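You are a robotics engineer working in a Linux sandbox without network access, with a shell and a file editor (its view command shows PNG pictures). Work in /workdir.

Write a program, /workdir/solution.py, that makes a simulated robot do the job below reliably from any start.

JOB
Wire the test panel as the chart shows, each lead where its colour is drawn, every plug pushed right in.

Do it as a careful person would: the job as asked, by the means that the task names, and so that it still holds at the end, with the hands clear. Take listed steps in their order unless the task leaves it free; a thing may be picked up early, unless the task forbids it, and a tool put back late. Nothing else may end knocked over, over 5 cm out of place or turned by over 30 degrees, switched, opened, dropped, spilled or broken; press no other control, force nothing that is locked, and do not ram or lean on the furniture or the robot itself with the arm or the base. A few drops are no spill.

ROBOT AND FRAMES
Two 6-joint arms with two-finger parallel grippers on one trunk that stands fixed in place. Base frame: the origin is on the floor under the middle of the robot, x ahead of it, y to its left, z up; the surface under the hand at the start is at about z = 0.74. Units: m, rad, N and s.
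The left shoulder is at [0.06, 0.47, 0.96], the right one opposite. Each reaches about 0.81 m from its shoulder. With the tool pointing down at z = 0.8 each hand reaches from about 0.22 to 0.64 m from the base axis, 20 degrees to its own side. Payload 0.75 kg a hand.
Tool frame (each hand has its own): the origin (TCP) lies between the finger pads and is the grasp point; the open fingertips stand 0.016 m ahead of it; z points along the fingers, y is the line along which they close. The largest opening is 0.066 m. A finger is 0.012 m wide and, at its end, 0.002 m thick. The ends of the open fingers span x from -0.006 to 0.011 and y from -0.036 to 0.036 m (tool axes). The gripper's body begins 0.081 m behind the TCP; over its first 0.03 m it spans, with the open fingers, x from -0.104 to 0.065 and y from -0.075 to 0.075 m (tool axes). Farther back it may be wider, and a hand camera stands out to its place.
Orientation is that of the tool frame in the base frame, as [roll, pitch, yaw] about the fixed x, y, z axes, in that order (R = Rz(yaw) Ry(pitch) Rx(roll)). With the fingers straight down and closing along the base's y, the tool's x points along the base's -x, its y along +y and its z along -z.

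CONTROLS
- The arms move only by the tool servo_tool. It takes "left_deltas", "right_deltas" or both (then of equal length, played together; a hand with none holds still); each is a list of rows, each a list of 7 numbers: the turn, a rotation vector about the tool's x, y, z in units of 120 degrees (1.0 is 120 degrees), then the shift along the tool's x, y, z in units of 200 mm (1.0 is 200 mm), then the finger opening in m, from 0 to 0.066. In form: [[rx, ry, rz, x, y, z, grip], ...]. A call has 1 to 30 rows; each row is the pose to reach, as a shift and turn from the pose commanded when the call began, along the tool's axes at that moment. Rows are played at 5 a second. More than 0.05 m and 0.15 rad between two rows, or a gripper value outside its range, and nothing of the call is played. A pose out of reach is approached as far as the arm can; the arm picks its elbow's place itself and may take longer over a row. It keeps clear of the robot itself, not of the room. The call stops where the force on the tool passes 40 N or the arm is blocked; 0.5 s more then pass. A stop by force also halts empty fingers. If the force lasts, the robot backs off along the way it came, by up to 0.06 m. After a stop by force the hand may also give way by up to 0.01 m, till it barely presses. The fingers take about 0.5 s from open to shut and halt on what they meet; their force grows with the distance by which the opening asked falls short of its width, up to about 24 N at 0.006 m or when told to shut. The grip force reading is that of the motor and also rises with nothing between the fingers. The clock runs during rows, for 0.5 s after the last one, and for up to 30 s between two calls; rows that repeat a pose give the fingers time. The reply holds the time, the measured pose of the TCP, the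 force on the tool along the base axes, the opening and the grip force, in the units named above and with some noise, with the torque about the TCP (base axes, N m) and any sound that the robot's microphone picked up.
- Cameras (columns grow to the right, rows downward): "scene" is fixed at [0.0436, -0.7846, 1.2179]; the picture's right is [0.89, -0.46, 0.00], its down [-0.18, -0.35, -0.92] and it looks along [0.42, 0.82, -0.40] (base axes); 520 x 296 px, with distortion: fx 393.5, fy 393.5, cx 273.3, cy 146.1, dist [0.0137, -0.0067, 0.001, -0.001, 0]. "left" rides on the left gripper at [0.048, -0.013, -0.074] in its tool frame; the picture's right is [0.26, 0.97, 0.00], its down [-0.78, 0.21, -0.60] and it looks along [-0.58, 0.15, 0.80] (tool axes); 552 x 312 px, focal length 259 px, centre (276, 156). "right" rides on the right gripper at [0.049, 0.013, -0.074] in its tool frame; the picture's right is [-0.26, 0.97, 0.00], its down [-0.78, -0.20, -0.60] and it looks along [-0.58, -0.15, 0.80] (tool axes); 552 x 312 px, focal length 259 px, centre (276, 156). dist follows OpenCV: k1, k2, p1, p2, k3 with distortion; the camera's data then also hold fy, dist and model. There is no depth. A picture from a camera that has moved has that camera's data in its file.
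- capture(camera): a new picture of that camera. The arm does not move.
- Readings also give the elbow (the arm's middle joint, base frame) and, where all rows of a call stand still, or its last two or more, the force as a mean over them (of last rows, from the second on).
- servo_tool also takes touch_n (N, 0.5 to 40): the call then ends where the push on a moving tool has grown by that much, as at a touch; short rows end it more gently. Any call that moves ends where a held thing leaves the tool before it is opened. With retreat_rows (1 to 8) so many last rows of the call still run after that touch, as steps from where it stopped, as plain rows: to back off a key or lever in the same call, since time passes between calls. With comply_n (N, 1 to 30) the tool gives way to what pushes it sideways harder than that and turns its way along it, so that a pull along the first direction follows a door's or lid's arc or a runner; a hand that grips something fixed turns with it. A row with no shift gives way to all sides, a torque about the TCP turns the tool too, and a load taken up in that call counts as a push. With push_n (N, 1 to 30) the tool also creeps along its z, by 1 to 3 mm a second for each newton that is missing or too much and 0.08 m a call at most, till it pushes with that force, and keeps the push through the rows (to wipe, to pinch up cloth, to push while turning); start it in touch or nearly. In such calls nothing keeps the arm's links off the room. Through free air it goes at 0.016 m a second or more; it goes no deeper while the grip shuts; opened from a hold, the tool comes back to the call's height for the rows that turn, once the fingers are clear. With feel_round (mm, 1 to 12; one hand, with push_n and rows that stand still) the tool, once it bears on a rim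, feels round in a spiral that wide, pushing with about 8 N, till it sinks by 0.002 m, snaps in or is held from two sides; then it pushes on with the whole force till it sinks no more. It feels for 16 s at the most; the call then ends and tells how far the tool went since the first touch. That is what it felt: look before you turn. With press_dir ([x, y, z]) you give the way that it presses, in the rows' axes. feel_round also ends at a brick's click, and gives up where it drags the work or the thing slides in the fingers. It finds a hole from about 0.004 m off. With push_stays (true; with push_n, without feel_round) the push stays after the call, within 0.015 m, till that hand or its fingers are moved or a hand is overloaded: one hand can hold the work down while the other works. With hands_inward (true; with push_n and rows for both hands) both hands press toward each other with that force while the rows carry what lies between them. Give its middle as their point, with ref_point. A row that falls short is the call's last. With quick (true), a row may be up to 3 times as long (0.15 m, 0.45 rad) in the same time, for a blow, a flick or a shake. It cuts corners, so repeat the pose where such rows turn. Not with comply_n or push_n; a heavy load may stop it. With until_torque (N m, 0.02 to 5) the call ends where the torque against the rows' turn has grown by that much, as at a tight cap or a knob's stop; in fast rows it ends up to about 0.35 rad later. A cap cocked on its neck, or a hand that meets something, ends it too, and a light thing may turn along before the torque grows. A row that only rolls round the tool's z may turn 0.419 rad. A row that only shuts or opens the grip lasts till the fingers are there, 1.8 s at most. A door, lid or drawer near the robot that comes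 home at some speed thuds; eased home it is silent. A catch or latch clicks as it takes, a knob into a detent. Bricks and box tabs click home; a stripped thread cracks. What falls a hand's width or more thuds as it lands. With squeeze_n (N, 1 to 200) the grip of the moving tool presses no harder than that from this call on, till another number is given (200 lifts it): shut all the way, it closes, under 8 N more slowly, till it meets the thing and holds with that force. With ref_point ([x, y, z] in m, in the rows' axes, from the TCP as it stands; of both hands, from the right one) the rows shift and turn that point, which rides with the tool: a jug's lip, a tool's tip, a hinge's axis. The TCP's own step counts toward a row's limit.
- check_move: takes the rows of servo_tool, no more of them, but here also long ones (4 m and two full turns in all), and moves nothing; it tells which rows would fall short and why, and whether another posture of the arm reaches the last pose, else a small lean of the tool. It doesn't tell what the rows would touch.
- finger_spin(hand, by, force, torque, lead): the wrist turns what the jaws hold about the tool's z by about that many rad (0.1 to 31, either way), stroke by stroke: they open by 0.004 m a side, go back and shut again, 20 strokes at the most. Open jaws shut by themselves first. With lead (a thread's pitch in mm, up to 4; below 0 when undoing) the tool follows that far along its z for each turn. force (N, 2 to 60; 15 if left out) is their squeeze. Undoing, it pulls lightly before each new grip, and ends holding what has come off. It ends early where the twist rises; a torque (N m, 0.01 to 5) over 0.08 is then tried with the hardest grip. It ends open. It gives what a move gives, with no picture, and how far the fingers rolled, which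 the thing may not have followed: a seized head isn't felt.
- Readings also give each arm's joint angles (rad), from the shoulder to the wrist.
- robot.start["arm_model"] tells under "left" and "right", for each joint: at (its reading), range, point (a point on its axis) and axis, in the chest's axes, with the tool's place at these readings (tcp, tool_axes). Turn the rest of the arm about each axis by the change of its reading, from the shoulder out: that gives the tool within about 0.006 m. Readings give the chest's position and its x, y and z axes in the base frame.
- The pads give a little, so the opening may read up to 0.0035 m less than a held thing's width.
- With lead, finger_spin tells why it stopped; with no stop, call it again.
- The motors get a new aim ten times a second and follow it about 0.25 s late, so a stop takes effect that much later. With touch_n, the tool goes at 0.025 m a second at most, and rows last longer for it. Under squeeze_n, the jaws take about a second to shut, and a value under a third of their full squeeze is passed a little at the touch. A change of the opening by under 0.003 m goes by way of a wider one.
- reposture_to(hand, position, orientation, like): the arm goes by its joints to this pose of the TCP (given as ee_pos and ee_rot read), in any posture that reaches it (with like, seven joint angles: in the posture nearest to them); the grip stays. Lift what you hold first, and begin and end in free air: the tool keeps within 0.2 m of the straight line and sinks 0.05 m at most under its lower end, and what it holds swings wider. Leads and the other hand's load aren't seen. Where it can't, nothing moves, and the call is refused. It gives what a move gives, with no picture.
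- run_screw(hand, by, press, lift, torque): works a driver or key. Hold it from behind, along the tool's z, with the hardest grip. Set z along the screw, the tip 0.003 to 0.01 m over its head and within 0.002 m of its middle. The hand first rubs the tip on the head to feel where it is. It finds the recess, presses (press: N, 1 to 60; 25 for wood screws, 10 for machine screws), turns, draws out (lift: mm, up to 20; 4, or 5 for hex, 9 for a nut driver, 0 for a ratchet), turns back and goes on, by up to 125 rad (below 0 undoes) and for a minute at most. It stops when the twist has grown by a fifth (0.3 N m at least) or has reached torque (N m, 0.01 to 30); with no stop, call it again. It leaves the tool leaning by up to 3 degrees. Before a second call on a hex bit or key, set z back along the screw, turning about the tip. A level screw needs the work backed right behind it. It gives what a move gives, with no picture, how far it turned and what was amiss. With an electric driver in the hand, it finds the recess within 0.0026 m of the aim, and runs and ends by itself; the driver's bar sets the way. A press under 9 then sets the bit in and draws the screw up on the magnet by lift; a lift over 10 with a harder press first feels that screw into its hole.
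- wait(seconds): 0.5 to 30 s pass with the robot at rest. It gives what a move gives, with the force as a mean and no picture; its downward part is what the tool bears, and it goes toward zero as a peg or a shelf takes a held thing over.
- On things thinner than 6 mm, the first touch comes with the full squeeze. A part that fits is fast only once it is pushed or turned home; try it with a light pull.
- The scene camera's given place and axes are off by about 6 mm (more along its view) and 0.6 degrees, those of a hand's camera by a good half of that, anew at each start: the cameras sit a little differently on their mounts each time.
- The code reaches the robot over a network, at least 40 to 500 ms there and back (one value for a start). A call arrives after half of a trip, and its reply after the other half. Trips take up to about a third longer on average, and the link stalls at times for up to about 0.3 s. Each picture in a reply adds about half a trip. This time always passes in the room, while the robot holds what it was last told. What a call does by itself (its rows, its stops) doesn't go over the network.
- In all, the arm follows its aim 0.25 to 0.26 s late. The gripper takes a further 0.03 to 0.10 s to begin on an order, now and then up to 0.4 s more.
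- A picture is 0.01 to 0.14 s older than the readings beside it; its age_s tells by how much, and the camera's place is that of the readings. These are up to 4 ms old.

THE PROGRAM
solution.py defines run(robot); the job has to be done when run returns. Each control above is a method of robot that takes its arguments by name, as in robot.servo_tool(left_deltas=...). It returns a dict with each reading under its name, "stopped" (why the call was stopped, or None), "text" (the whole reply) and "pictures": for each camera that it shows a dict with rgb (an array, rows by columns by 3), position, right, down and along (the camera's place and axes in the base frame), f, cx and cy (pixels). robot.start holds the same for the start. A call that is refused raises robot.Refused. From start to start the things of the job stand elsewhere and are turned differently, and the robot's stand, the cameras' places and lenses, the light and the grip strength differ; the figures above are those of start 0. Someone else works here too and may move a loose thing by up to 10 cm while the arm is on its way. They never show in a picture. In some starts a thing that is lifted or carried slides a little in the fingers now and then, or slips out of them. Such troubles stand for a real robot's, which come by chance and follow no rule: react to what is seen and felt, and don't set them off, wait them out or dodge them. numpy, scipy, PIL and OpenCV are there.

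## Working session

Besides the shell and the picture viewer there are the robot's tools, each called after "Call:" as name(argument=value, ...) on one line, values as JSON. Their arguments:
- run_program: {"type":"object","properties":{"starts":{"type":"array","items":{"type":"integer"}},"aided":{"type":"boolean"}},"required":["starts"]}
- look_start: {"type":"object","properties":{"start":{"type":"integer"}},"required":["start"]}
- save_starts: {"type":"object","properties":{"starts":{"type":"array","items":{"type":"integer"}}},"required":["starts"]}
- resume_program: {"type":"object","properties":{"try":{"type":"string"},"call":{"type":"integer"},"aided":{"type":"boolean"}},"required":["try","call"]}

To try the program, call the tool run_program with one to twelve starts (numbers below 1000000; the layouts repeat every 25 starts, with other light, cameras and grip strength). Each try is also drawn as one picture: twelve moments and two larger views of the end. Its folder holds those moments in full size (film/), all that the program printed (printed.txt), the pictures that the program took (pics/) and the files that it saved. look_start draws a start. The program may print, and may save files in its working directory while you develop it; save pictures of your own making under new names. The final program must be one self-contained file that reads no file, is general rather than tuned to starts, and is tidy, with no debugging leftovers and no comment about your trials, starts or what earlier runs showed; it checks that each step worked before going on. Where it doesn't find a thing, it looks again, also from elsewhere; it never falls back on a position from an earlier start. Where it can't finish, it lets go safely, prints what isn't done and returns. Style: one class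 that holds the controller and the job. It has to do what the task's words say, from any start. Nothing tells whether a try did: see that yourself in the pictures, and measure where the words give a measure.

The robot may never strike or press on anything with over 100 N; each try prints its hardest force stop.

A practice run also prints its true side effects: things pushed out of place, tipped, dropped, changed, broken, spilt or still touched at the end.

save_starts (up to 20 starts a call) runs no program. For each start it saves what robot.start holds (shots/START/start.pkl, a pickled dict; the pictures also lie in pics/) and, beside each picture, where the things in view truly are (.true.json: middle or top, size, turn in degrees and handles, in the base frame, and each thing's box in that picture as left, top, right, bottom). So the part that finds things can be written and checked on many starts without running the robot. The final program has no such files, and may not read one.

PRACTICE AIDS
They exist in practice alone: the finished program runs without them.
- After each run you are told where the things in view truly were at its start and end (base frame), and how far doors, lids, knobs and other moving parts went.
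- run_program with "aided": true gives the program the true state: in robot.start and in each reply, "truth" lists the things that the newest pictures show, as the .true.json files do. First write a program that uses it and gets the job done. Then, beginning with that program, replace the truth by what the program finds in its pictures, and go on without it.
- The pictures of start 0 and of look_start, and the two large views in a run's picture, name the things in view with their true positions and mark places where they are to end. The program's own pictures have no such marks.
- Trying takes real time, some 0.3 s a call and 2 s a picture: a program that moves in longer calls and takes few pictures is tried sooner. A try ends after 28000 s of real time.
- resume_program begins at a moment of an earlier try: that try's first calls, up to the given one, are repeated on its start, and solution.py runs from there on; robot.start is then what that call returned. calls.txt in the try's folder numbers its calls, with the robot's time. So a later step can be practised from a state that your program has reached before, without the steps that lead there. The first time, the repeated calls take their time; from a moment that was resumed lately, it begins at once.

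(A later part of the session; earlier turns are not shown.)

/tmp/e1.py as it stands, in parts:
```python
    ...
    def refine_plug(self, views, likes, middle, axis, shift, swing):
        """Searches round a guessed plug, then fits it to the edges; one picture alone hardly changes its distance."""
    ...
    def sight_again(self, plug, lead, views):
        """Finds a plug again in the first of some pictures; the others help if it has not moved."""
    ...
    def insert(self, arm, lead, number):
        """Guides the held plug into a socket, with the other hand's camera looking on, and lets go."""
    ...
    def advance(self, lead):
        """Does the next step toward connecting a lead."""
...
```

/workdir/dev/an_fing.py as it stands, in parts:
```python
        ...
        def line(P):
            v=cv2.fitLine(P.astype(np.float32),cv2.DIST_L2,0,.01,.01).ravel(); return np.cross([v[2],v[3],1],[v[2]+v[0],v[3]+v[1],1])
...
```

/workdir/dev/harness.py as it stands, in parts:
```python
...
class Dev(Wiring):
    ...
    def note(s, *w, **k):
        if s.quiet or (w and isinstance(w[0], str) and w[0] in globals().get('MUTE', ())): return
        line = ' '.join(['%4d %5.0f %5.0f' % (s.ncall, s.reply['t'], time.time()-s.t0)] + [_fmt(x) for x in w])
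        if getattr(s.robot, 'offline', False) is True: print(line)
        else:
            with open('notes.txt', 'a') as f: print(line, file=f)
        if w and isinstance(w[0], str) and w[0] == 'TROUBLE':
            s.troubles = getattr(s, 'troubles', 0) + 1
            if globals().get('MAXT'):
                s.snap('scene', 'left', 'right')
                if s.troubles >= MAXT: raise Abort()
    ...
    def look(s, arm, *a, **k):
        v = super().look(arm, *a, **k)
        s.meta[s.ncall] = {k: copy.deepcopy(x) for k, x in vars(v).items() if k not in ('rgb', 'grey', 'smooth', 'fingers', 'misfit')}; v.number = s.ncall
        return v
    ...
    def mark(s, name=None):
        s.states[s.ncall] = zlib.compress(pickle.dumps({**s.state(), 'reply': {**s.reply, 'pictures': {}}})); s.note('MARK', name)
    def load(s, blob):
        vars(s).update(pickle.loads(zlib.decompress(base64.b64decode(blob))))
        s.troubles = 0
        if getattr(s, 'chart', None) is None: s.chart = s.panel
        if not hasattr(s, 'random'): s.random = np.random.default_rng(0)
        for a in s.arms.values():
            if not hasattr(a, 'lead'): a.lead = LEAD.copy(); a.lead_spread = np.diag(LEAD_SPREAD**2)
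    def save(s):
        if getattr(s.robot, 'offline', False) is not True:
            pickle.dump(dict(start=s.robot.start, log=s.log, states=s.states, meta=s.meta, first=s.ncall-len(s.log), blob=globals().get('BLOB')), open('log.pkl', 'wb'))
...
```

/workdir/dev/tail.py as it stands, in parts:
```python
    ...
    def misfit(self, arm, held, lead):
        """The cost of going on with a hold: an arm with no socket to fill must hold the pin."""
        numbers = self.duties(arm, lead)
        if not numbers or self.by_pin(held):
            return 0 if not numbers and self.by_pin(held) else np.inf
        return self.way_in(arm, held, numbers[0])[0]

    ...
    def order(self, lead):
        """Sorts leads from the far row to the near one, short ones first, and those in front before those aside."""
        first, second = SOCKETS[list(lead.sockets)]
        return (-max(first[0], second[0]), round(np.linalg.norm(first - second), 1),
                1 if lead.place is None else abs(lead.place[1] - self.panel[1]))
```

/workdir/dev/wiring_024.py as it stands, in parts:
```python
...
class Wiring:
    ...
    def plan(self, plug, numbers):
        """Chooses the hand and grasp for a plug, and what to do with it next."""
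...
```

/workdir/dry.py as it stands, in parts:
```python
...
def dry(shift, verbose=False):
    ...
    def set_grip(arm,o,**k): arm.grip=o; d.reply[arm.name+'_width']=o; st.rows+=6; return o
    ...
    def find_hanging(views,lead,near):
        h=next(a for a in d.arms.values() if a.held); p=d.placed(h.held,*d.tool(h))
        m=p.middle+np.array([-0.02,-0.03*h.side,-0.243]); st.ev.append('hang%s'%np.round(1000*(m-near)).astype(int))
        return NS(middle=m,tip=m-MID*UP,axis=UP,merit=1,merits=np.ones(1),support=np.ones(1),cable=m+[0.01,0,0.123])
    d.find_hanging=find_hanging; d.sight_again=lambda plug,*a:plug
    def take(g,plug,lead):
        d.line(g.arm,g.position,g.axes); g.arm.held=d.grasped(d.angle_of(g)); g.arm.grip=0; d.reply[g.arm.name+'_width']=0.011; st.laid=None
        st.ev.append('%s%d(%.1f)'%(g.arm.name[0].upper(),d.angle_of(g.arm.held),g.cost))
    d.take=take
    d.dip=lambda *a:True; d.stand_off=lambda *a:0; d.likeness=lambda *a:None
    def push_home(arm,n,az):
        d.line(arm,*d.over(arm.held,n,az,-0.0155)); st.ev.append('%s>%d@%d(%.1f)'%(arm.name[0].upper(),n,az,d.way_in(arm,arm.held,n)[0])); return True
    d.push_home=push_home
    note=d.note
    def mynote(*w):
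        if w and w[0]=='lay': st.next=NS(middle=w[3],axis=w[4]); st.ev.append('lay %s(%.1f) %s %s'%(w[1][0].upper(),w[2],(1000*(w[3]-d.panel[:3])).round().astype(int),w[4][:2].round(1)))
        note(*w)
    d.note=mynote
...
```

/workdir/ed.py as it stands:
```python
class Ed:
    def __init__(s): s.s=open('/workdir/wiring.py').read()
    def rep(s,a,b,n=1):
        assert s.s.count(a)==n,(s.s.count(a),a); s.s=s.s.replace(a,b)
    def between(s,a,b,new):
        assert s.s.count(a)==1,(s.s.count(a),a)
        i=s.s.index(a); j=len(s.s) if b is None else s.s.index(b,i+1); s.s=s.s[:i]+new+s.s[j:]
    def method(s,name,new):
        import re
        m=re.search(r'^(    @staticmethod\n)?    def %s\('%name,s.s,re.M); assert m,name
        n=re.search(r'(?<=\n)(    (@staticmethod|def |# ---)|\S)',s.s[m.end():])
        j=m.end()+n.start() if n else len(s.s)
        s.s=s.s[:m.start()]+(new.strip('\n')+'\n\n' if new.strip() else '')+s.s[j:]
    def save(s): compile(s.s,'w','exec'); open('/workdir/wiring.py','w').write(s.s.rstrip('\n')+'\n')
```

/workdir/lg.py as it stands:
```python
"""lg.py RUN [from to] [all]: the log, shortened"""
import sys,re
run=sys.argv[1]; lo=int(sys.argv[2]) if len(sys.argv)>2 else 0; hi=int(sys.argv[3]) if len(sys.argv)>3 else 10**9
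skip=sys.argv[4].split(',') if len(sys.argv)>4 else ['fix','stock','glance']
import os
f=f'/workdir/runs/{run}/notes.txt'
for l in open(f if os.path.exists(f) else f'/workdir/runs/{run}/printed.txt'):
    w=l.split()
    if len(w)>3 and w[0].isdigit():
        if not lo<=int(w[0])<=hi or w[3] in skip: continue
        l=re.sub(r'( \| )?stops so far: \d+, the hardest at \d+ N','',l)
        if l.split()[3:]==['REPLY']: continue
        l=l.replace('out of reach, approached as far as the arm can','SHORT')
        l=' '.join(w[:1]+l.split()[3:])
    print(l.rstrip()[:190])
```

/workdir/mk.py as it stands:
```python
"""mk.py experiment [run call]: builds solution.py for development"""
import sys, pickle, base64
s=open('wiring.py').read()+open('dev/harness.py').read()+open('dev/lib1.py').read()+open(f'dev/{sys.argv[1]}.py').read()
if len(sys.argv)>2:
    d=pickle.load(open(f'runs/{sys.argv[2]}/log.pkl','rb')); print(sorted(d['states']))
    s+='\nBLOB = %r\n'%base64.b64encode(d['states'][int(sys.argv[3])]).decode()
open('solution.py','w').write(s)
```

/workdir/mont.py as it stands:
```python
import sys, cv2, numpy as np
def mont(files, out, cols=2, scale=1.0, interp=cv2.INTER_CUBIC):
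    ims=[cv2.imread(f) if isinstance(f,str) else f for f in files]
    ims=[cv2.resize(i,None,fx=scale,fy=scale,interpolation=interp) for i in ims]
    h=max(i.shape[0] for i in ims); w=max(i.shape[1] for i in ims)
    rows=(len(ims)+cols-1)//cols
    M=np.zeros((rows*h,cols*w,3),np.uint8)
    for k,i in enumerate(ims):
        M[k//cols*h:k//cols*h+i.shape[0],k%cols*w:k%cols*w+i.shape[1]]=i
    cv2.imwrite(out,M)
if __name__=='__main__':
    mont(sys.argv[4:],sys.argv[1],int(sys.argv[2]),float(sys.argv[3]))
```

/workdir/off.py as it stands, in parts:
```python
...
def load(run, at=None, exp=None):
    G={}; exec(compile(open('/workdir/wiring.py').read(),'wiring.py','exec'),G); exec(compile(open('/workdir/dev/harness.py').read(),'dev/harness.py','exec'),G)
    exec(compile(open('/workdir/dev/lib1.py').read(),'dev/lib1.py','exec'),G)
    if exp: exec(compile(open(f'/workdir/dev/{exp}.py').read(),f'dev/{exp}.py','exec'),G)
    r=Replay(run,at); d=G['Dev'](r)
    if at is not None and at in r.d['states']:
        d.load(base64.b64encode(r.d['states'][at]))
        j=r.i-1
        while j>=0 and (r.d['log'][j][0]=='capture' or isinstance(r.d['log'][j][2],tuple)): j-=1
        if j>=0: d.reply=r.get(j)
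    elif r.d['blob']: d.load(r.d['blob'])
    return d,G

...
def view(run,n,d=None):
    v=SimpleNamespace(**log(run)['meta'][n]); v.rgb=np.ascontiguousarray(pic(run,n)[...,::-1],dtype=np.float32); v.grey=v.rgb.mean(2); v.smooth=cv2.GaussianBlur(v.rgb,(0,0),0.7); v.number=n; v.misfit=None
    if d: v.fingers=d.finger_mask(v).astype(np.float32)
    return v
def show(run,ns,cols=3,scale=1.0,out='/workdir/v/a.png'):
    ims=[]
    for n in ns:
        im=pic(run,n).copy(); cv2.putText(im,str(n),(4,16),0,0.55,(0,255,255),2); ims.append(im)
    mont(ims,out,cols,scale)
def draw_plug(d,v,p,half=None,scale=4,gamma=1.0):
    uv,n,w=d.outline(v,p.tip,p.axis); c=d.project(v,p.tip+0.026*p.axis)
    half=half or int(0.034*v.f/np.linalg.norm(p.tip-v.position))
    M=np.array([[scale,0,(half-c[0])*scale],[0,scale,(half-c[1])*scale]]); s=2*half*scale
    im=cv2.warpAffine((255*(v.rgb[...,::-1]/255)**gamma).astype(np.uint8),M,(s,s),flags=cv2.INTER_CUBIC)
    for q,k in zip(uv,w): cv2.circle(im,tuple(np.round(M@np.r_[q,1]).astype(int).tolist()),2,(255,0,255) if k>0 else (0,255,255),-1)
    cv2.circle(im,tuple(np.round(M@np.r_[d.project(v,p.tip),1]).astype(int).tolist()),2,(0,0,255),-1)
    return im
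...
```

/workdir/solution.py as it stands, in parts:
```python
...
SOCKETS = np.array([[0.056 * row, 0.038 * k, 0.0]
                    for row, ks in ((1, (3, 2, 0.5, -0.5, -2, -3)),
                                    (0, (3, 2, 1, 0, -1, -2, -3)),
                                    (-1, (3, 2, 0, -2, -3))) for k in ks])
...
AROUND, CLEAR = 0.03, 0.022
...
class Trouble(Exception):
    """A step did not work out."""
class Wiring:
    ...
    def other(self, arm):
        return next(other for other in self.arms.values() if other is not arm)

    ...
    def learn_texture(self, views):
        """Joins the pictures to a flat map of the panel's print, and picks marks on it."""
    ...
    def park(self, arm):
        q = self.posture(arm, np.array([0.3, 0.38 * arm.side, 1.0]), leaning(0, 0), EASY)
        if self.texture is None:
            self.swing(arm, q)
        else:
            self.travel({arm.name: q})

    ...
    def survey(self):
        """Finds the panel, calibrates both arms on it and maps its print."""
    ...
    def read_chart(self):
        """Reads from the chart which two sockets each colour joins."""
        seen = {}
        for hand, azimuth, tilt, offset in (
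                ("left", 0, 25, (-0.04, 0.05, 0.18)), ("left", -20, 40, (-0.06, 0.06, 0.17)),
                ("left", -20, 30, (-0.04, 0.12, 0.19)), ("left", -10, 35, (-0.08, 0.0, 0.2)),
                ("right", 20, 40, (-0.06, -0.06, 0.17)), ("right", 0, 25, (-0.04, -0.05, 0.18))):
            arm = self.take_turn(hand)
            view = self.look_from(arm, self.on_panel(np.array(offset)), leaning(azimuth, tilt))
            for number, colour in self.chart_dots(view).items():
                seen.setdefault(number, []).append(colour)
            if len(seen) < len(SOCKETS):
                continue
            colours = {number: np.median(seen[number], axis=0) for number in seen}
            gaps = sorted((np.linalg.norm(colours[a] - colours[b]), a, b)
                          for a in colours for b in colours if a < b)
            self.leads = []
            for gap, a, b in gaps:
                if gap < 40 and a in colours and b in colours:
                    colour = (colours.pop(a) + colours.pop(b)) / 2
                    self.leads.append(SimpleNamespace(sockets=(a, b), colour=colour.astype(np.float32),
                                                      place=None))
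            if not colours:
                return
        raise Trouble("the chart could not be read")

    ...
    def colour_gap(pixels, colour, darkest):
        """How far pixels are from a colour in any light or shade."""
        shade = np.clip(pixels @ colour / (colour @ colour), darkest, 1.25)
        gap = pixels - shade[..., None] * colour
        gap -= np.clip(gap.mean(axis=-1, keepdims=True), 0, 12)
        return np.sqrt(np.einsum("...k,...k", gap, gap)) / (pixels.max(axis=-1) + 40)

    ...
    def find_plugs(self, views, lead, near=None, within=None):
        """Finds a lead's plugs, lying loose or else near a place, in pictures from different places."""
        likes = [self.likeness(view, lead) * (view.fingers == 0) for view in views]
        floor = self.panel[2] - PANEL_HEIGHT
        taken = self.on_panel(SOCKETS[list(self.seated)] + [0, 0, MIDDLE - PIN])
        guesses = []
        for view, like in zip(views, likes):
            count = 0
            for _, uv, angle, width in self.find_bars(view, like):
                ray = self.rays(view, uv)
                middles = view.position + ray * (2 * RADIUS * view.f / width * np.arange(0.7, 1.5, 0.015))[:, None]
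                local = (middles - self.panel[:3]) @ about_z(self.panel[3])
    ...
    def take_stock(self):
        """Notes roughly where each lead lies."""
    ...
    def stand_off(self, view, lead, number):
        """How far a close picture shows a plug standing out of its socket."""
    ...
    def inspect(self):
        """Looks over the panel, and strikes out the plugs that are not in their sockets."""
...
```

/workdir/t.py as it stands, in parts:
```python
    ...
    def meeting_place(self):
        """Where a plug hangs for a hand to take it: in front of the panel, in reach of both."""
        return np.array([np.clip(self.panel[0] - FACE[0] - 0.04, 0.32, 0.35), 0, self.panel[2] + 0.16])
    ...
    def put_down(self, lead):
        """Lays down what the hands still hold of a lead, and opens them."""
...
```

```bash
cd /workdir; grep -h calibrated runs/0{38,39,40}*/notes.txt | cut -c1-120; grep -h "stereo \[" runs/040*/notes.txt | grep -v "no stereo" | sed -E 's/.*\] [0-9.]+ \[([0-9.e-]+) ([0-9.e-]+)\] moved.*/\1 \2/' | python -c "
import sys,numpy as np
a=np.array([l.split() for l in sys.stdin if len(l.split())==2],float); print(len(a)); print(np.percentile(a,[2,5,10,25,50,75],axis=0).round(2))"; grep -c "no stereo" runs/040*/notes.txt; grep -h "TROUBLE" runs/040*/notes.txt | awk '{$2="";$3="";print}'
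```

```text
  25    45    46 calibrated [0.443 -0.0264 0.7924 0.0169] 0.234 1.525
  25    46    46 calibrated [0.4889 0.0669 0.7935 -0.0073] 0.3173 2.369
  25    40    42 calibrated [0.4359 0.0202 0.7929 0.0018] 0.2265 1.818
  25    38    42 calibrated [0.4905 -0.0782 0.7913 0.0001] 0.1984 1.322
  25    45    32 calibrated [0.4425 -0.0265 0.7928 0.0174] 0.2429 1.554
  25    46    34 calibrated [0.4888 0.0671 0.7941 -0.0055] 0.3063 1.894
  25    40    34 calibrated [0.4352 0.02 0.7931 0.0012] 0.2167 1.83
  25    38    30 calibrated [0.49 -0.0787 0.7911 -0.0004] 0.2079 1.323
  25    44    34 calibrated [0.4428 -0.0266 0.7926 0.0161] 0.232 1.519
  25    41    32 calibrated [0.4365 0.0663 0.7929 -0.01] 0.2621 1.885
  25    46    34 calibrated [0.4888 0.0674 0.794 -0.0057] 0.3277 2.722
  25    38    31 calibrated [0.4905 -0.0787 0.7912 -0.0011] 0.2046 1.314
88
[[0.28 0.11]
 [0.33 0.17]
 [0.38 0.18]
 [0.43 0.28]
 [0.48 0.39]
 [0.53 0.45]]
runs/040_start0/notes.txt:0
runs/040_start2/notes.txt:1
runs/040_start21/notes.txt:5
runs/040_start8/notes.txt:1
749   TROUBLE the right arm cannot reach [ 0.436 -0.061 0.832]
788   TROUBLE a plug has swung in the fingers
793   TROUBLE there is no place to lay a plug down
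796   TROUBLE there is no place to lay a plug down
799   TROUBLE there is no place to lay a plug down
802   TROUBLE there is no place to lay a plug down
805   TROUBLE there is no place to lay a plug down
592   TROUBLE the fingers missed a plug
614   TROUBLE a plug is not where it was seen
649   TROUBLE a plug has swung in the fingers
697   TROUBLE an arm was stopped
727   TROUBLE a plug is not between the fingers
748   TROUBLE the fingers did not get round a plug
804   TROUBLE a plug has swung in the fingers
765   TROUBLE a plug lies where no hand can take it
774   TROUBLE a plug lies where no hand can take it
864   TROUBLE a plug did not go into its socket
897   TROUBLE a plug did not go right in
916   TROUBLE an arm was stopped
921   TROUBLE an arm was stopped
926   TROUBLE an arm was stopped
142   TROUBLE the fingers did not get round a plug
431   TROUBLE a plug did not go into its socket
449   TROUBLE a plug is not where it was seen
471   TROUBLE a plug did not come out
618   TROUBLE a plug lies where no hand can take it
627   TROUBLE a plug lies where no hand can take it
984   TROUBLE a plug did not go right in
```

```bash
cd /workdir; cat > /tmp/e2.py <<'EOF'
import sys; sys.path.insert(0,'/workdir')
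from ed import Ed
e=Ed()
e.rep("unfit = [arm for arm in holders if","unfit = [arm.name for arm in holders if")
e.rep("if arm not in unfit[:1])","if arm.name not in unfit[:1])")
e.rep("            if np.linalg.norm(tip[:2]) > 0.0012:","            if self.snaps == snaps and np.linalg.norm(tip[:2]) > 0.0012:")
e.rep('''        self.line(arm, position + [-0.003, 0, 0.005], axes, speed=0.05)
''','')
e.rep("np.linspace(0.003, 0.012, 40)","np.linspace(0.004, 0.012, 36)")
e.rep('''            self.stand_off(self.look(arm), lead, number)
''','')
e.rep('''        for arm in self.arms.values():
            try:
                if self.stops > 1:
''','''        tangled = self.stops > 1
        if tangled:
            self.stops = 0
        for arm in self.arms.values():
            try:
                if tangled:
''')
e.rep('''        self.stops *= self.stops < 2
''','')
e.rep('''        self.panel = fit.x[:4]
''','''        self.note("calibrated", fit.x[:4], np.sqrt(np.mean(fit.fun ** 2)), np.abs(fit.fun).max())
        if np.sqrt(np.mean(fit.fun ** 2)) > 0.8:
            raise Trouble("the pictures of the panel do not agree")
        self.panel = fit.x[:4]
''')
e.rep('''        self.note("calibrated", self.panel, np.sqrt(np.mean(fit.fun ** 2)), np.abs(fit.fun).max())
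''','')
e.rep('''        views = []

        def glance(''','''        views, self.texture = [], None

        def glance(''')
e.rep('''        self.learn_texture([view for view in views if view.rings])
        return views
''','''        self.learn_texture([view for view in views if view.rings])
''')
e.rep('''            except Trouble as trouble:
                self.note("TROUBLE", trouble)''','''            except (Trouble, ValueError) as trouble:
                self.note("TROUBLE", trouble)''')
e.method('wire','''
    def prepare(self):
        """Finds the panel, reads the chart, looks where the leads lie and plans their order."""
        for remaining in (2, 1, 0):
            try:
                self.survey()
                self.read_chart()
                self.take_stock()
                return self.plan()
            except Trouble as trouble:
                self.note("TROUBLE", trouble)
                if not remaining:
                    raise

    def wire(self):
        """Connects the leads, and again those that an inspection finds wanting."""
        for _ in range(3):
            for lead in self.leads:
                self.connect(lead)
                self.put_down(lead)
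            self.inspect()
            if len(self.seated) == len(SOCKETS):
                return

    def work(self):
        """Does the whole job, takes the hands away and tells what is not done."""
        try:
            self.prepare()
            self.wire()
        except Trouble as trouble:
            print(f"Gave up: {trouble}.")
        for arm in self.arms.values():
            try:
                self.set_grip(arm, max(arm.grip, CLEAR))
                self.park(arm)
            except Trouble as trouble:
                print(f"The {arm.name} hand is not parked: {trouble}.")
        empty = [number for number in range(len(SOCKETS)) if number not in self.seated]
        print(f"Not done: sockets {empty} (counted from the far left) have no plug." if empty
              else "All leads are plugged in as the chart shows.")


def run(robot):
    Wiring(robot).work()
''')
e.rep('''        """Seats both plugs of a lead, taking up the work again after a mishap."""
''','''        """Seats both plugs of a lead, taking up the work again after a mishap."""
        if all(number in self.seated for number in lead.sockets):
            return
''')
e.save()
EOF
python /tmp/e2.py; cat > dev/job.py <<'EOF'
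MAXT = 16
def experiment(d):
    connect = d.connect
    def conn(lead):
        connect(lead); d.save()
    d.connect = conn
    try:
        if d.panel is not None: d.prepare = lambda: None
        else:
            prep = d.prepare
            def prepare():
                prep(); d.note('PLACES', [(l.sockets, None if l.place is None else l.place.round(3).tolist()) for l in d.leads]); d.mark('stock')
            d.prepare = prepare
        d.work()
        d.mark('end')
    finally:
        print('SEATED', len(d.seated), 'troubles', getattr(d, 'troubles', 0), 'calls', d.ncall, 'cpu', round(time.process_time()))
EOF
python - <<'EOF'
s=open('/workdir/dev/harness.py').read()
s=s.replace("""            s.troubles = getattr(s, 'troubles', 0) + 1
""","""            s.troubles = getattr(s, 'troubles', 0) + 1
            if isinstance(w[1], ValueError): s.note('TRACE', ''.join(traceback.format_exception(w[1])[-4:]))
""")
s=s.replace("        s.troubles = 0\n","        s.troubles = 0; s.stops = 0\n")
open('/workdir/dev/harness.py','w').write(s)
EOF
(python dry.py 1 5 > /tmp/d1.txt 2>&1 &) ; python dry.py 3 4 > /tmp/d2.txt 2>&1; sleep 5; cat /tmp/d1.txt /tmp/d2.txt | cut -c1-250
```

```text
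(3, 4) L48(0.4) hang[ 0 -4 -3] R50(0.9) L>3@-25(0.2) R>4@15(0.4) 67s 
(1, 2) R48(0.9) hang[ 0  4 -3] L45(0.9) L>1@-15(0.3) R>2@20(0.7) 70s 
(0, 6) R48(0.4) hang[ 0  4 -3] L45(1.2) L>0@-10(0.6) R>6@30(0.2) 69s 
(5, 12) R48(1.0) hang[ 0  4 -3] L50(1.0) R>5@10(0.7) L>12@-40(0.4) 74s 
(7, 16) L48(1.0) hang[ 0 -4 -3] R45(0.9) L>7@-15(0.7) R>16@20(0.4) 74s 
(11, 14) R48(0.5) hang[ 0  4 -3] L40(1.6) L>11@-55(0.7) R>14@30(0.2) 67s 
(8, 17) L48(1.6) hang[ 0 -4 -3] R50(1.2) L>8@5(1.3) R>17@30(0.6) 70s 
(10, 13) R48(0.9) hang[ 0  4 -3] L45(1.3) L>10@-30(0.6) R>13@30(0.6) 71s 
(9, 15) L48(1.5) hang[ 0 -4 -3] R45(0.9) L>9@-5(1.3) R>15@25(0.3) 70s 
shift (0, 0) sim 636.6 cpu 77 {'pick_up': 1.9, 'hang': 0.3, 'take_hanging': 3.9, 'insert': 2.0}
(5, 12) R48(0.7) hang[ 0  4 -3] L45(7.6) R>5@10(0.4) lay L(2.6) [-56  65   6] [ 0.1 -1. ] R48(1.2) R>12@10(0.4) 105s ['room -0.002 pick_up']
(3, 4) L48(0.4) hang[ 0 -4 -3] R50(1.8) L>3@-30(0.2) R>4@-5(1.3) 70s 
(1, 2) R48(0.9) hang[ 0  4 -3] L50(0.9) L>1@-15(0.4) R>2@20(0.6) 65s 
(0, 6) R48(0.4) hang[ 0  4 -3] L45(1.2) L>0@-65(0.6) R>6@30(0.1) 71s 
(7, 16) L48(1.0) hang[ 0 -4 -3] R45(1.0) L>7@-15(0.7) R>16@15(0.4) 71s 
(8, 17) L48(0.9) hang[ 0 -4 -3] R50(1.2) L>8@-15(0.7) R>17@25(0.6) 69s 
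(11, 14) R48(0.4) hang[ 0  4 -3] L45(1.7) L>11@-60(1.0) R>14@30(0.2) 67s 
(10, 13) R48(0.9) hang[ 0  4 -3] L45(1.2) L>10@-30(0.5) R>13@30(0.6) 67s 
(9, 15) L48(1.5) hang[ 0 -4 -3] R50(0.9) L>9@-5(1.2) R>15@25(0.3) 68s 
shift (0.05, 0) sim 656.8 cpu 82 {'pick_up': 1.9, 'hang': 0.3, 'take_hanging': 3.7, 'insert': 1.8, 'lay_down': 7.1}
(0, 6) R48(7.2) hang[ 0  4 -3] L50(1.1) L>0@-5(0.5) lay R(2.7) [-46 -68   6] [0.3 1. ] L48(1.3) L>6@-10(0.5) 97s ['room -0.002 pick_up']
(1, 2) R48(0.4) hang[ 0  4 -3] L50(1.9) L>1@5(1.4) R>2@35(0.2) 75s 
(3, 4) L48(0.9) hang[ 0 -4 -3] R50(0.8) L>3@-15(0.7) R>4@20(0.3) 68s 
(5, 12) L48(0.4) hang[ 0 -4 -3] R45(1.1) R>5@20(0.5) L>12@-25(0.2) 63s 
(11, 14) R48(0.9) hang[ 0  4 -3] L50(1.0) R>11@20(0.7) L>14@-30(0.4) 70s 
(10, 13) R48(1.0) hang[ 0  4 -3] L50(1.2) R>10@20(0.7) L>13@-30(0.6) 74s 
(7, 16) L48(0.5) hang[ 0 -4 -3] R45(1.8) R>7@60(1.2) L>16@-25(0.3) 70s 
(8, 17) L48(0.9) hang[ 0 -4 -3] R50(1.2) R>8@30(0.7) L>17@-15(0.7) 65s 
(9, 15) L48(0.6) hang[ 0 -4 -3] R50(1.8) R>9@10(1.3) L>15@-20(0.4) 66s 
shift (0, 0.1) sim 650.2 cpu 89 {'pick_up': 1.9, 'hang': 0.3, 'take_hanging': 4.3, 'insert': 2.1, 'lay_down': 8.0}
(3, 4) L48(7.2) hang[ 0 -4 -3] R50(0.9) R>3@10(0.4) lay L(2.6) [-62 -68   6] [-0.3  1. ] R48(1.2) R>4@5(0.4) 104s ['room -0.002 pick_up']
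(5, 12) R48(0.8) hang[ 0  4 -3] L45(7.6) R>5@55(0.6) lay L(3.1) [-63 -68   6] [-0.3  1. ] R48(1.2) R>12@10(0.5) 109s ['room -0.002 pick_up']
(1, 2) R48(0.9) hang[ 0  4 -3] L50(0.8) L>1@-20(0.3) R>2@15(0.7) 67s 
(0, 6) R48(0.4) hang[ 0  4 -3] L50(1.1) L>0@-15(0.6) R>6@25(0.2) 67s 
(11, 14) R48(1.0) hang[ 0  4 -3] L50(0.9) R>11@10(0.8) L>14@-25(0.3) 67s 
(7, 16) L55(0.9) hang[ 0 -4 -3] R50(1.6) R>7@70(1.1) L>16@-40(0.5) 64s 
(8, 17) L48(1.7) hang[ 0 -4 -3] R50(1.2) L>8@-15(1.5) R>17@25(0.7) 72s 
(10, 13) R48(1.6) hang[ 0  4 -3] L45(1.1) R>10@-5(1.4) L>13@-20(0.5) 73s 
(9, 15) L48(0.5) hang[ 0 -4 -3] R50(1.8) R>9@5(1.3) L>15@-25(0.2) 67s 
shift (0.05, -0.05) sim 694.2 cpu 91 {'pick_up': 1.9, 'hang': 0.3, 'take_hanging': 3.8, 'insert': 1.7, 'lay_down': 7.0}
```

```bash
cd /workdir; python lg.py 040_start2 555 615 fix,stock,glance,flat,width,few,hover,hold | cut -c1-170; cat > /tmp/t1.py <<'EOF'
import sys; sys.path.insert(0,'/workdir')
from off import *
run,at=sys.argv[1],int(sys.argv[2])
d,G=load(run,at); G['MUTE']=('fix','few','hold','flat')
lead=next(l for l in d.leads if int(sys.argv[3]) in l.sockets)
try:
    for _ in range(int(sys.argv[4])): d.advance(lead)
except Exception as e: print('END',repr(e))
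EOF
python /tmp/t1.py 040_start2 558 11 2 | cut -c1-190
```

```text
558 SEAT 17 True 0.25 19.88 19.88
558 MARK (8, 17)
558 share {11: 'right', 14: 'left'} {('left', 11): 1.8, ('left', 14): 0.8, ('right', 11): 1.5, ('right', 14): 0.8}
563 found [([0.464, -0.147, 0.761], [-0.01, -1.0, -0.06], [0.85, 0.82]), ([0.424, -0.147, 0.76], [-0.01, -1.0, -0.05], [0.84, 0.81])]
563 pick (11, 14) right 1.755 48 [0.0039 0.7141 -0.7001]
565 plug [0.463 -0.146 0.7568] [-0.0132 -0.9999 0] [0.5862] 0.7459 [0 0 0] miss [-19.8 2.4 43.4]
567 plug [0.4628 -0.1461 0.7568] [-0.0127 -0.9999 0] [0.5533] 0.7846 [-0.2103 -0.0842 0.0325] miss [-8 0.6 12.3]
569 plug [0.4628 -0.146 0.7569] [-0.016 -0.9999 -0.0001] [0.5081] 0.7963 [0.0088 0.0724 0.0772] miss [-4 -1.7 0.9]
571 plug [0.4627 -0.146 0.7569] [-0.0146 -0.9999 -0] [0.5394] 0.7885 [-0.038 -0.044 -0.009] miss [-4 -1.7 0.7]
574 MARK (11, 14)
581 in air [0.3372 0.0196 0.9538] [-0.04 0.0356 0.9986] [0.8538 0.8417] [0.6039 0.5612] cable [-17.2 2.4 124.1]
581 air grasp left 1.861 45 -0.3714 [0.686 -0.3869 -0.6162] 0.02382
583 plug [0.3369 0.0201 0.9542] [-0.0332 0.034 0.9989] [0.6017] 0.6643 [0 0 0] miss [0.3 0.1 44.5]
585 plug [0.334 0.0202 0.9517] [-0.0583 0.0472 0.9972] [0.4858] 0.6983 [-2.9 0.2 -2.4] miss [3.8 1.5 15.2]
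587 plug [0.3274 0.0199 0.9534] [-0.0522 0.1042 0.9932] [0.3754] 0.5737 [-6.6 -0.4 1.7] miss [4.6 -1.4 -4.3]
589 plug [0.322 0.0197 0.9545] [-0.0235 0.1235 0.9921] [0.351] 0.6727 [-5.3 -0.1 1.2] miss [3.7 -0 -3.3]
591 plug [0.3235 0.0202 0.9541] [-0.0603 0.0978 0.9934] [0.3112] 0.5812 [1.486 0.4179 -0.4341] miss [0.1 0.6 1.8]
592 TROUBLE the fingers missed a plug
597 MARK (11, 14)
604 in air [0.3316 0.0154 0.9495] [-0.3803 -0.085 0.921] [0.8979 0.7002] [0.5192 0.267] cable [-13.6 4.6 123.4]
604 air grasp left 1.225 45 0 [0.8778 0.2939 -0.3782] 0.03948
606 plug [0.3279 0.0133 0.9509] [-0.3817 -0.1096 0.9178] [0.4959] 0.8209 [0 0 0] miss [-0.4 -0.4 37.5]
608 plug [0.3333 0.0156 0.9495] [-0.3336 -0.1098 0.9363] [0.5052] 0.4191 [5.4 2.3 -1.4] miss [-0.4 -0.7 19.9]
610 plug [0.325 0.0134 0.951] [-0.3652 -0.0329 0.9304] [0.135] 0.2973 [-8.3 -2.2 1.5] miss [2.7 0.1 -8.6]
612 plug [0.331 0.0145 0.949] [-0.3546 -0.106 0.929] [0.5848] 0.3953 [6 1.1 -2] miss [0.1 -1.4 6.7]
614 TROUBLE a plug is not where it was seen
END AttributeError("'types.SimpleNamespace' object has no attribute 'searches'")
```

```bash
cd /workdir; cat > /tmp/t1.py <<'EOF'
import sys; sys.path.insert(0,'/workdir')
from off import *
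run,at=sys.argv[1],int(sys.argv[2])
d,G=load(run,at); G['MUTE']=('fix','few','hold','flat')
lead=next(l for l in d.leads if int(sys.argv[3]) in l.sockets)
first=int(sys.argv[4]); ns=[int(x) for x in sys.argv[5].split(',')]; later=[int(x) for x in sys.argv[6].split(',')]
vs=[view(run,n,d) for n in ns]
plug=d.find_hanging(vs,lead,d.meeting_place()); print(plug.middle,plug.axis,plug.support); ims=[]
for k,n in enumerate(later):
    v=view(run,n,d)
    try: p=d.sight_again(plug,lead,[v]+vs if k==0 else [v])
    except Exception as e: print(repr(e)); p=plug
    print(n,p.middle,p.axis,p.support,p.merit,1000*(p.middle-plug.middle)); plug=p; ims.append(cv2.resize(draw_plug(d,v,p,scale=2),(300,300)))
mont(ims,'/workdir/v/a.png',5,1)
EOF
python off.py 040_start2 | tr ')' '\n' | awk -F'[(,]' '$2+0>574 && $2+0<615 || $3+0>574 && $3+0<615' | tr -d '\n'; echo; python /tmp/t1.py 040_start2 574 11 0 579,581 583,585,587,589,591; cp v/a.png v/b.png;  python /tmp/t1.py 040_start2 597 11 0 602,604 606,608,610,612,614 && python -c "
import cv2,numpy as np; cv2.imwrite('v/a.png',np.vstack([cv2.imread('v/b.png'),cv2.imread('v/a.png')]))"
```

```text
, (579, 'left', (581, 'left', (583, 'left', (585, 'left', (587, 'left', (589, 'left', (591, 'left', (593, 'scene', (594, 'left', (595, 'right', (602, 'left', (604, 'left', (606, 'left', (608, 'left', (610, 'left', (612, 'left', (614, 'left'
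[0.3372 0.0196 0.9538] [-0.04    0.0356  0.9986] [0.6039 0.5612]
583 [0.3375 0.0202 0.9523] [-0.0617  0.0194  0.9979] [0.3854] 0.6260065127108152 [ 0.2404  0.5893 -1.5099]
585 [0.3366 0.0199 0.9534] [-0.0745  0.0478  0.9961] [0.4586] 0.7700204548363269 [-0.8731 -0.2965  1.0747]
587 [0.3366 0.0199 0.9538] [-0.0515  0.0362  0.998 ] [0.6301] 0.5542515426259573 [-0.0444  0.0774  0.3766]
589 [0.3361 0.0198 0.954 ] [-0.0519  0.0355  0.998 ] [0.6513] 0.7240509598600745 [-0.4929 -0.141   0.1993]
591 [0.3358 0.0199 0.9525] [-0.1159  0.0423  0.9924] [0.5397] 0.6072505275713926 [-0.28    0.0731 -1.4892]
[0.3316 0.0154 0.9495] [-0.3803 -0.085   0.921 ] [0.5192 0.267 ]
606 [0.3288 0.0137 0.951 ] [-0.3693 -0.1063  0.9232] [0.4976] 0.8128431468000908 [-2.8432 -1.6746  1.4501]
608 [0.3296 0.0139 0.9502] [-0.3673 -0.1114  0.9234] [0.3741] 0.38842504218270113 [ 0.8117  0.1352 -0.7774]
 597  1043     3 lost [0.3287 0.0153 0.9476] 0.2084 [0.1465]
Trouble('a plug is not where it was seen')
610 [0.3296 0.0139 0.9502] [-0.3673 -0.1114  0.9234] [0.3741] 0.38842504218270113 [0. 0. 0.]
612 [0.3301 0.014  0.949 ] [-0.3616 -0.1093  0.9259] [0.4822] 0.39047027463046313 [ 0.4688  0.1189 -1.2267]
 597  1043     4 lost [0.3311 0.0126 0.949] 0.3136 [0.205]
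Trouble('a plug is not where it was seen')
614 [0.3301 0.014  0.949 ] [-0.3616 -0.1093  0.9259] [0.4822] 0.39047027463046313 [0. 0. 0.]
```

View /workdir/v/a.png

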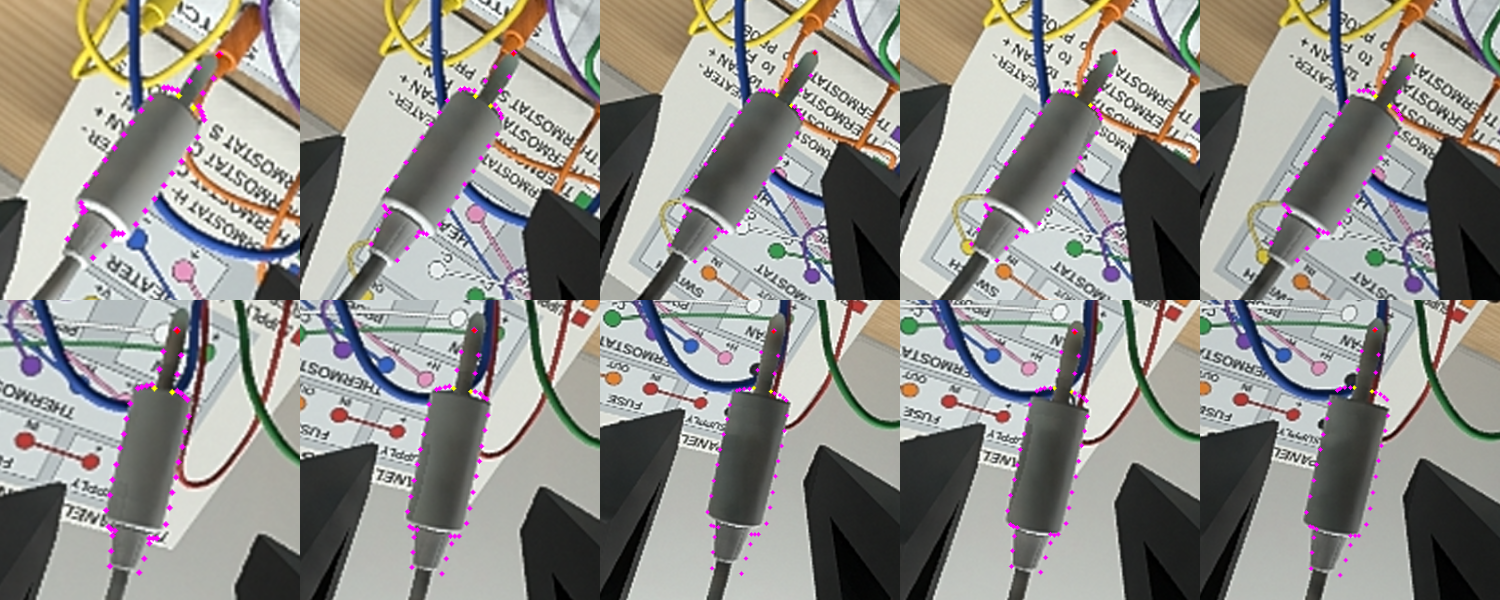

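```bash
cd /workdir; cat > /tmp/e3.py <<'EOF'
import sys; sys.path.insert(0,'/workdir')
from ed import Ed
e=Ed()
e.rep("0.33 if other.colour.min() > 190 else 0.15","0.25 if other.colour.min() > 190 else 0.15")
e.rep('''            moved = max((self.refine_plug([view], likes[:1], seen.middle + way * sight, seen.axis, 0.006, 0.08)
                         for way in (-0.01, -0.005, 0, 0.005, 0.01, 0.017, 0.024)), key=lambda other: other.merit)
            if moved.merit > seen.merit + 0.05 and moved.support[0] > seen.support[0] + 0.15:
''','''            moved = max((self.refine_plug([view], likes[:1], seen.middle + way * sight, seen.axis, 0.005, swing)
                         for way in (-0.01, -0.005, 0, 0.005, 0.01, 0.017, 0.024) for swing in (0.06, 0.2)),
                        key=lambda other: other.merit + 2 * other.support[0])
            if moved.merit > seen.merit - 0.03 and moved.support[0] > seen.support[0] + 0.13:
''')
e.save()
EOF
python /tmp/e3.py;  time python /tmp/t1.py 040_start2 574 11 0 579,581 583,585,587,589,591; cp v/a.png v/b.png;  python /tmp/t1.py 040_start2 597 11 0 602,604 606,608,610,612,614 && python -c "
import cv2,numpy as np; cv2.imwrite('v/a.png',cv2.resize(np.vstack([cv2.imread('v/b.png'),cv2.imread('v/a.png')]),None,fx=0.7,fy=0.7,interpolation=cv2.INTER_AREA))"
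```

```text
[0.3372 0.0196 0.9539] [-0.0407  0.0367  0.9985] [0.6081 0.5957]
583 [0.3372 0.0202 0.9526] [-0.0521  0.0221  0.9984] [0.4054] 0.652880429881484 [ 0.0277  0.6022 -1.2714]
585 [0.3364 0.0198 0.9508] [-0.0614  0.0623  0.9962] [0.4272] 0.7242424230093452 [-0.8121 -0.3315 -1.8355]
587 [0.3353 0.02   0.9518] [-0.0057  0.0435  0.999 ] [0.4477] 0.6554452301493656 [-1.0615  0.1332  1.0341]
589 [0.3349 0.0198 0.9523] [-0.0134  0.0375  0.9992] [0.5907] 0.6962176799511698 [-0.4079 -0.1436  0.4424]
591 [0.3356 0.0199 0.9521] [0.0265 0.0294 0.9992] [0.5558] 0.666129818328743 [ 0.6543  0.0707 -0.1203]
[0.3345 0.0166 0.9497] [-0.0205  0.0514  0.9985] [0.6536 0.6375]
606 [0.3354 0.0169 0.9498] [-0.0123  0.0604  0.9981] [0.7047] 0.8043714917014186 [0.8806 0.275  0.0367]
608 [0.335  0.0166 0.95  ] [-0.0097  0.0672  0.9977] [0.6461] 0.7973186996742212 [-0.3831 -0.2821  0.2225]
610 [0.3344 0.0163 0.9497] [0.0012 0.0724 0.9974] [0.519] 0.48327617855081734 [-0.5305 -0.2627 -0.2619]
612 [0.3347 0.0164 0.9499] [-0.008   0.068   0.9977] [0.6979] 0.749458147186426 [0.2159 0.0452 0.1853]
614 [0.3346 0.0162 0.9499] [0.0038 0.0758 0.9971] [0.6401] 0.4310480150424933 [-0.0708 -0.2128 -0.0355]
real	0m6.422s
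user	0m5.363s
sys	0m0.657s
```

View /workdir/v/a.png

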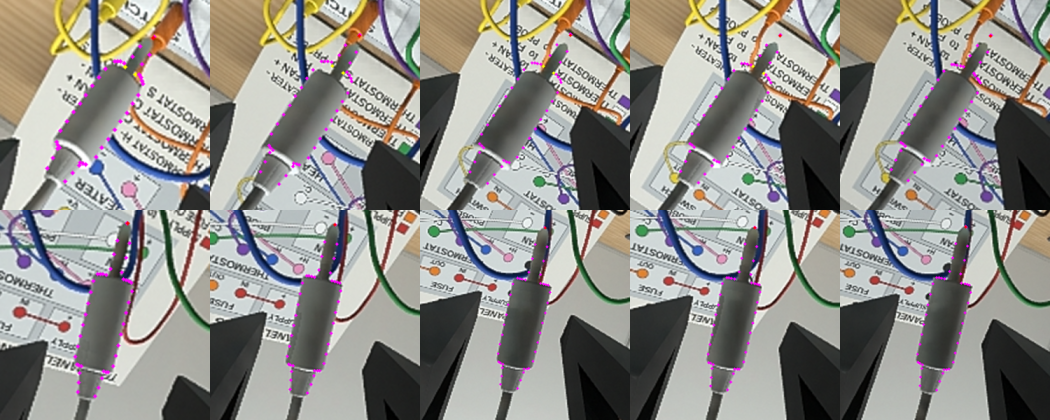

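```bash
cd /workdir; cat > /tmp/e4.py <<'EOF'
import sys; sys.path.insert(0,'/workdir')
from ed import Ed
e=Ed()
e.method('likeness','''
    def likeness(self, view, lead, shaded=True):
        """For each pixel, how much it looks like a lead's colour and unlike the others; white in shade is dark grey."""
        pixels = view.smooth / view.arm.white
        if view.misfit is None:
            view.misfit = {other.sockets: self.colour_gap(pixels, other.colour, 0.33 if other.white else 0.15)
                           for other in self.leads}
        own = self.colour_gap(pixels, lead.colour, 0.18) if shaded and lead.white else view.misfit[lead.sockets]
        rival = np.min([misfit for key, misfit in view.misfit.items() if key != lead.sockets], axis=0)
        like = np.exp(-(own / 0.13) ** 2) / (1 + np.exp(np.clip((own - rival) / 0.02 - 2, -9, 9)))
        return like.astype(np.float32)
''')
e.rep('''        likes = [self.likeness(view, lead) * (view.fingers == 0) for view in views]
        floor =''','''        likes = [self.likeness(view, lead, False) * (view.fingers == 0) for view in views]
        floor =''')
e.rep('''                                                      place=None))''','''                                                      white=colour.min() > 190, place=None))''')
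e.rep("faint = lead.colour.min() > 190 and","faint = lead.white and")
e.save()
s=open('/workdir/dev/harness.py').read()
s=s.replace("        s.troubles = 0; s.stops = 0\n","        s.troubles = 0; s.stops = 0\n        for l in s.leads: l.white = l.colour.min() > 190\n")
open('/workdir/dev/harness.py','w').write(s)
EOF
python /tmp/e4.py; python /tmp/t1.py 040_start2 574 11 0 579,581 583,585,587,589,591; python /tmp/t1.py 040_start2 597 11 0 602,604 606,608,610,612,614
cat > /tmp/t2.py <<'EOF'
import sys; sys.path.insert(0,'/workdir')
from off import *
# replay from the start with the present code, as far as the calls agree
d,G=load(sys.argv[1]); G['MUTE']=('fix','few','hold','flat','stock','glance')
try: d.work()
except Done as e: print('END',repr(e))
EOF
python /tmp/t2.py 040_start21 | cut -c1-200 | tail -20; python -m pyflakes wiring.py 2>/dev/null | head
```

```text
[0.3372 0.0196 0.9538] [-0.0413  0.037   0.9985] [0.6224 0.5652]
583 [0.3381 0.0201 0.9525] [-0.0886  0.0237  0.9958] [0.3963] 0.6792741502442535 [ 0.8877  0.4866 -1.3349]
585 [0.3388 0.0193 0.9525] [-0.0733  0.0622  0.9954] [0.4172] 0.6892036590682166 [ 0.7058 -0.7204 -0.0161]
587 [0.3386 0.0196 0.9527] [-0.0499  0.0398  0.998 ] [0.4367] 0.7498497783447158 [-0.1628  0.2897  0.1624]
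589 [0.3353 0.0199 0.9541] [-0.0672  0.0373  0.997 ] [0.6279] 0.7486633507985863 [-3.3156  0.2552  1.4839]
591 [0.335  0.02   0.9544] [-0.0499  0.0378  0.998 ] [0.6697] 0.7050518149833919 [-0.3212  0.1608  0.2771]
[0.3344 0.0166 0.9498] [-0.013   0.0521  0.9986] [0.6386 0.6423]
606 [0.3354 0.0169 0.9498] [-0.0108  0.0609  0.9981] [0.7064] 0.7986113943565826 [ 0.9509  0.2718 -0.0677]
608 [0.335  0.0166 0.95  ] [-0.0105  0.0674  0.9977] [0.6479] 0.7979164966729329 [-0.417  -0.2906  0.2299]
610 [0.3343 0.0163 0.9497] [-0.0092  0.0669  0.9977] [0.5493] 0.7632950674990848 [-0.6592 -0.3413 -0.2788]
612 [0.3346 0.0163 0.9499] [-0.0128  0.0656  0.9978] [0.6984] 0.8081518189997982 [0.2909 0.0915 0.2111]
614 [0.3346 0.0162 0.9499] [0.0108 0.0797 0.9968] [0.6339] 0.7635172993805253 [-0.0043 -0.1722 -0.0527]
  25    46     5 calibrated [0.4888 0.0674 0.794 -0.0057] 0.3277 2.722
  50   132    58 share {1: 'left', 2: 'left'}
END Done('diverged at 52: capture vs servo_tool')
```

```bash
cd /workdir; cp wiring.py dev/wiring_041.py; python mk.py job
```

```text
(no output)
```

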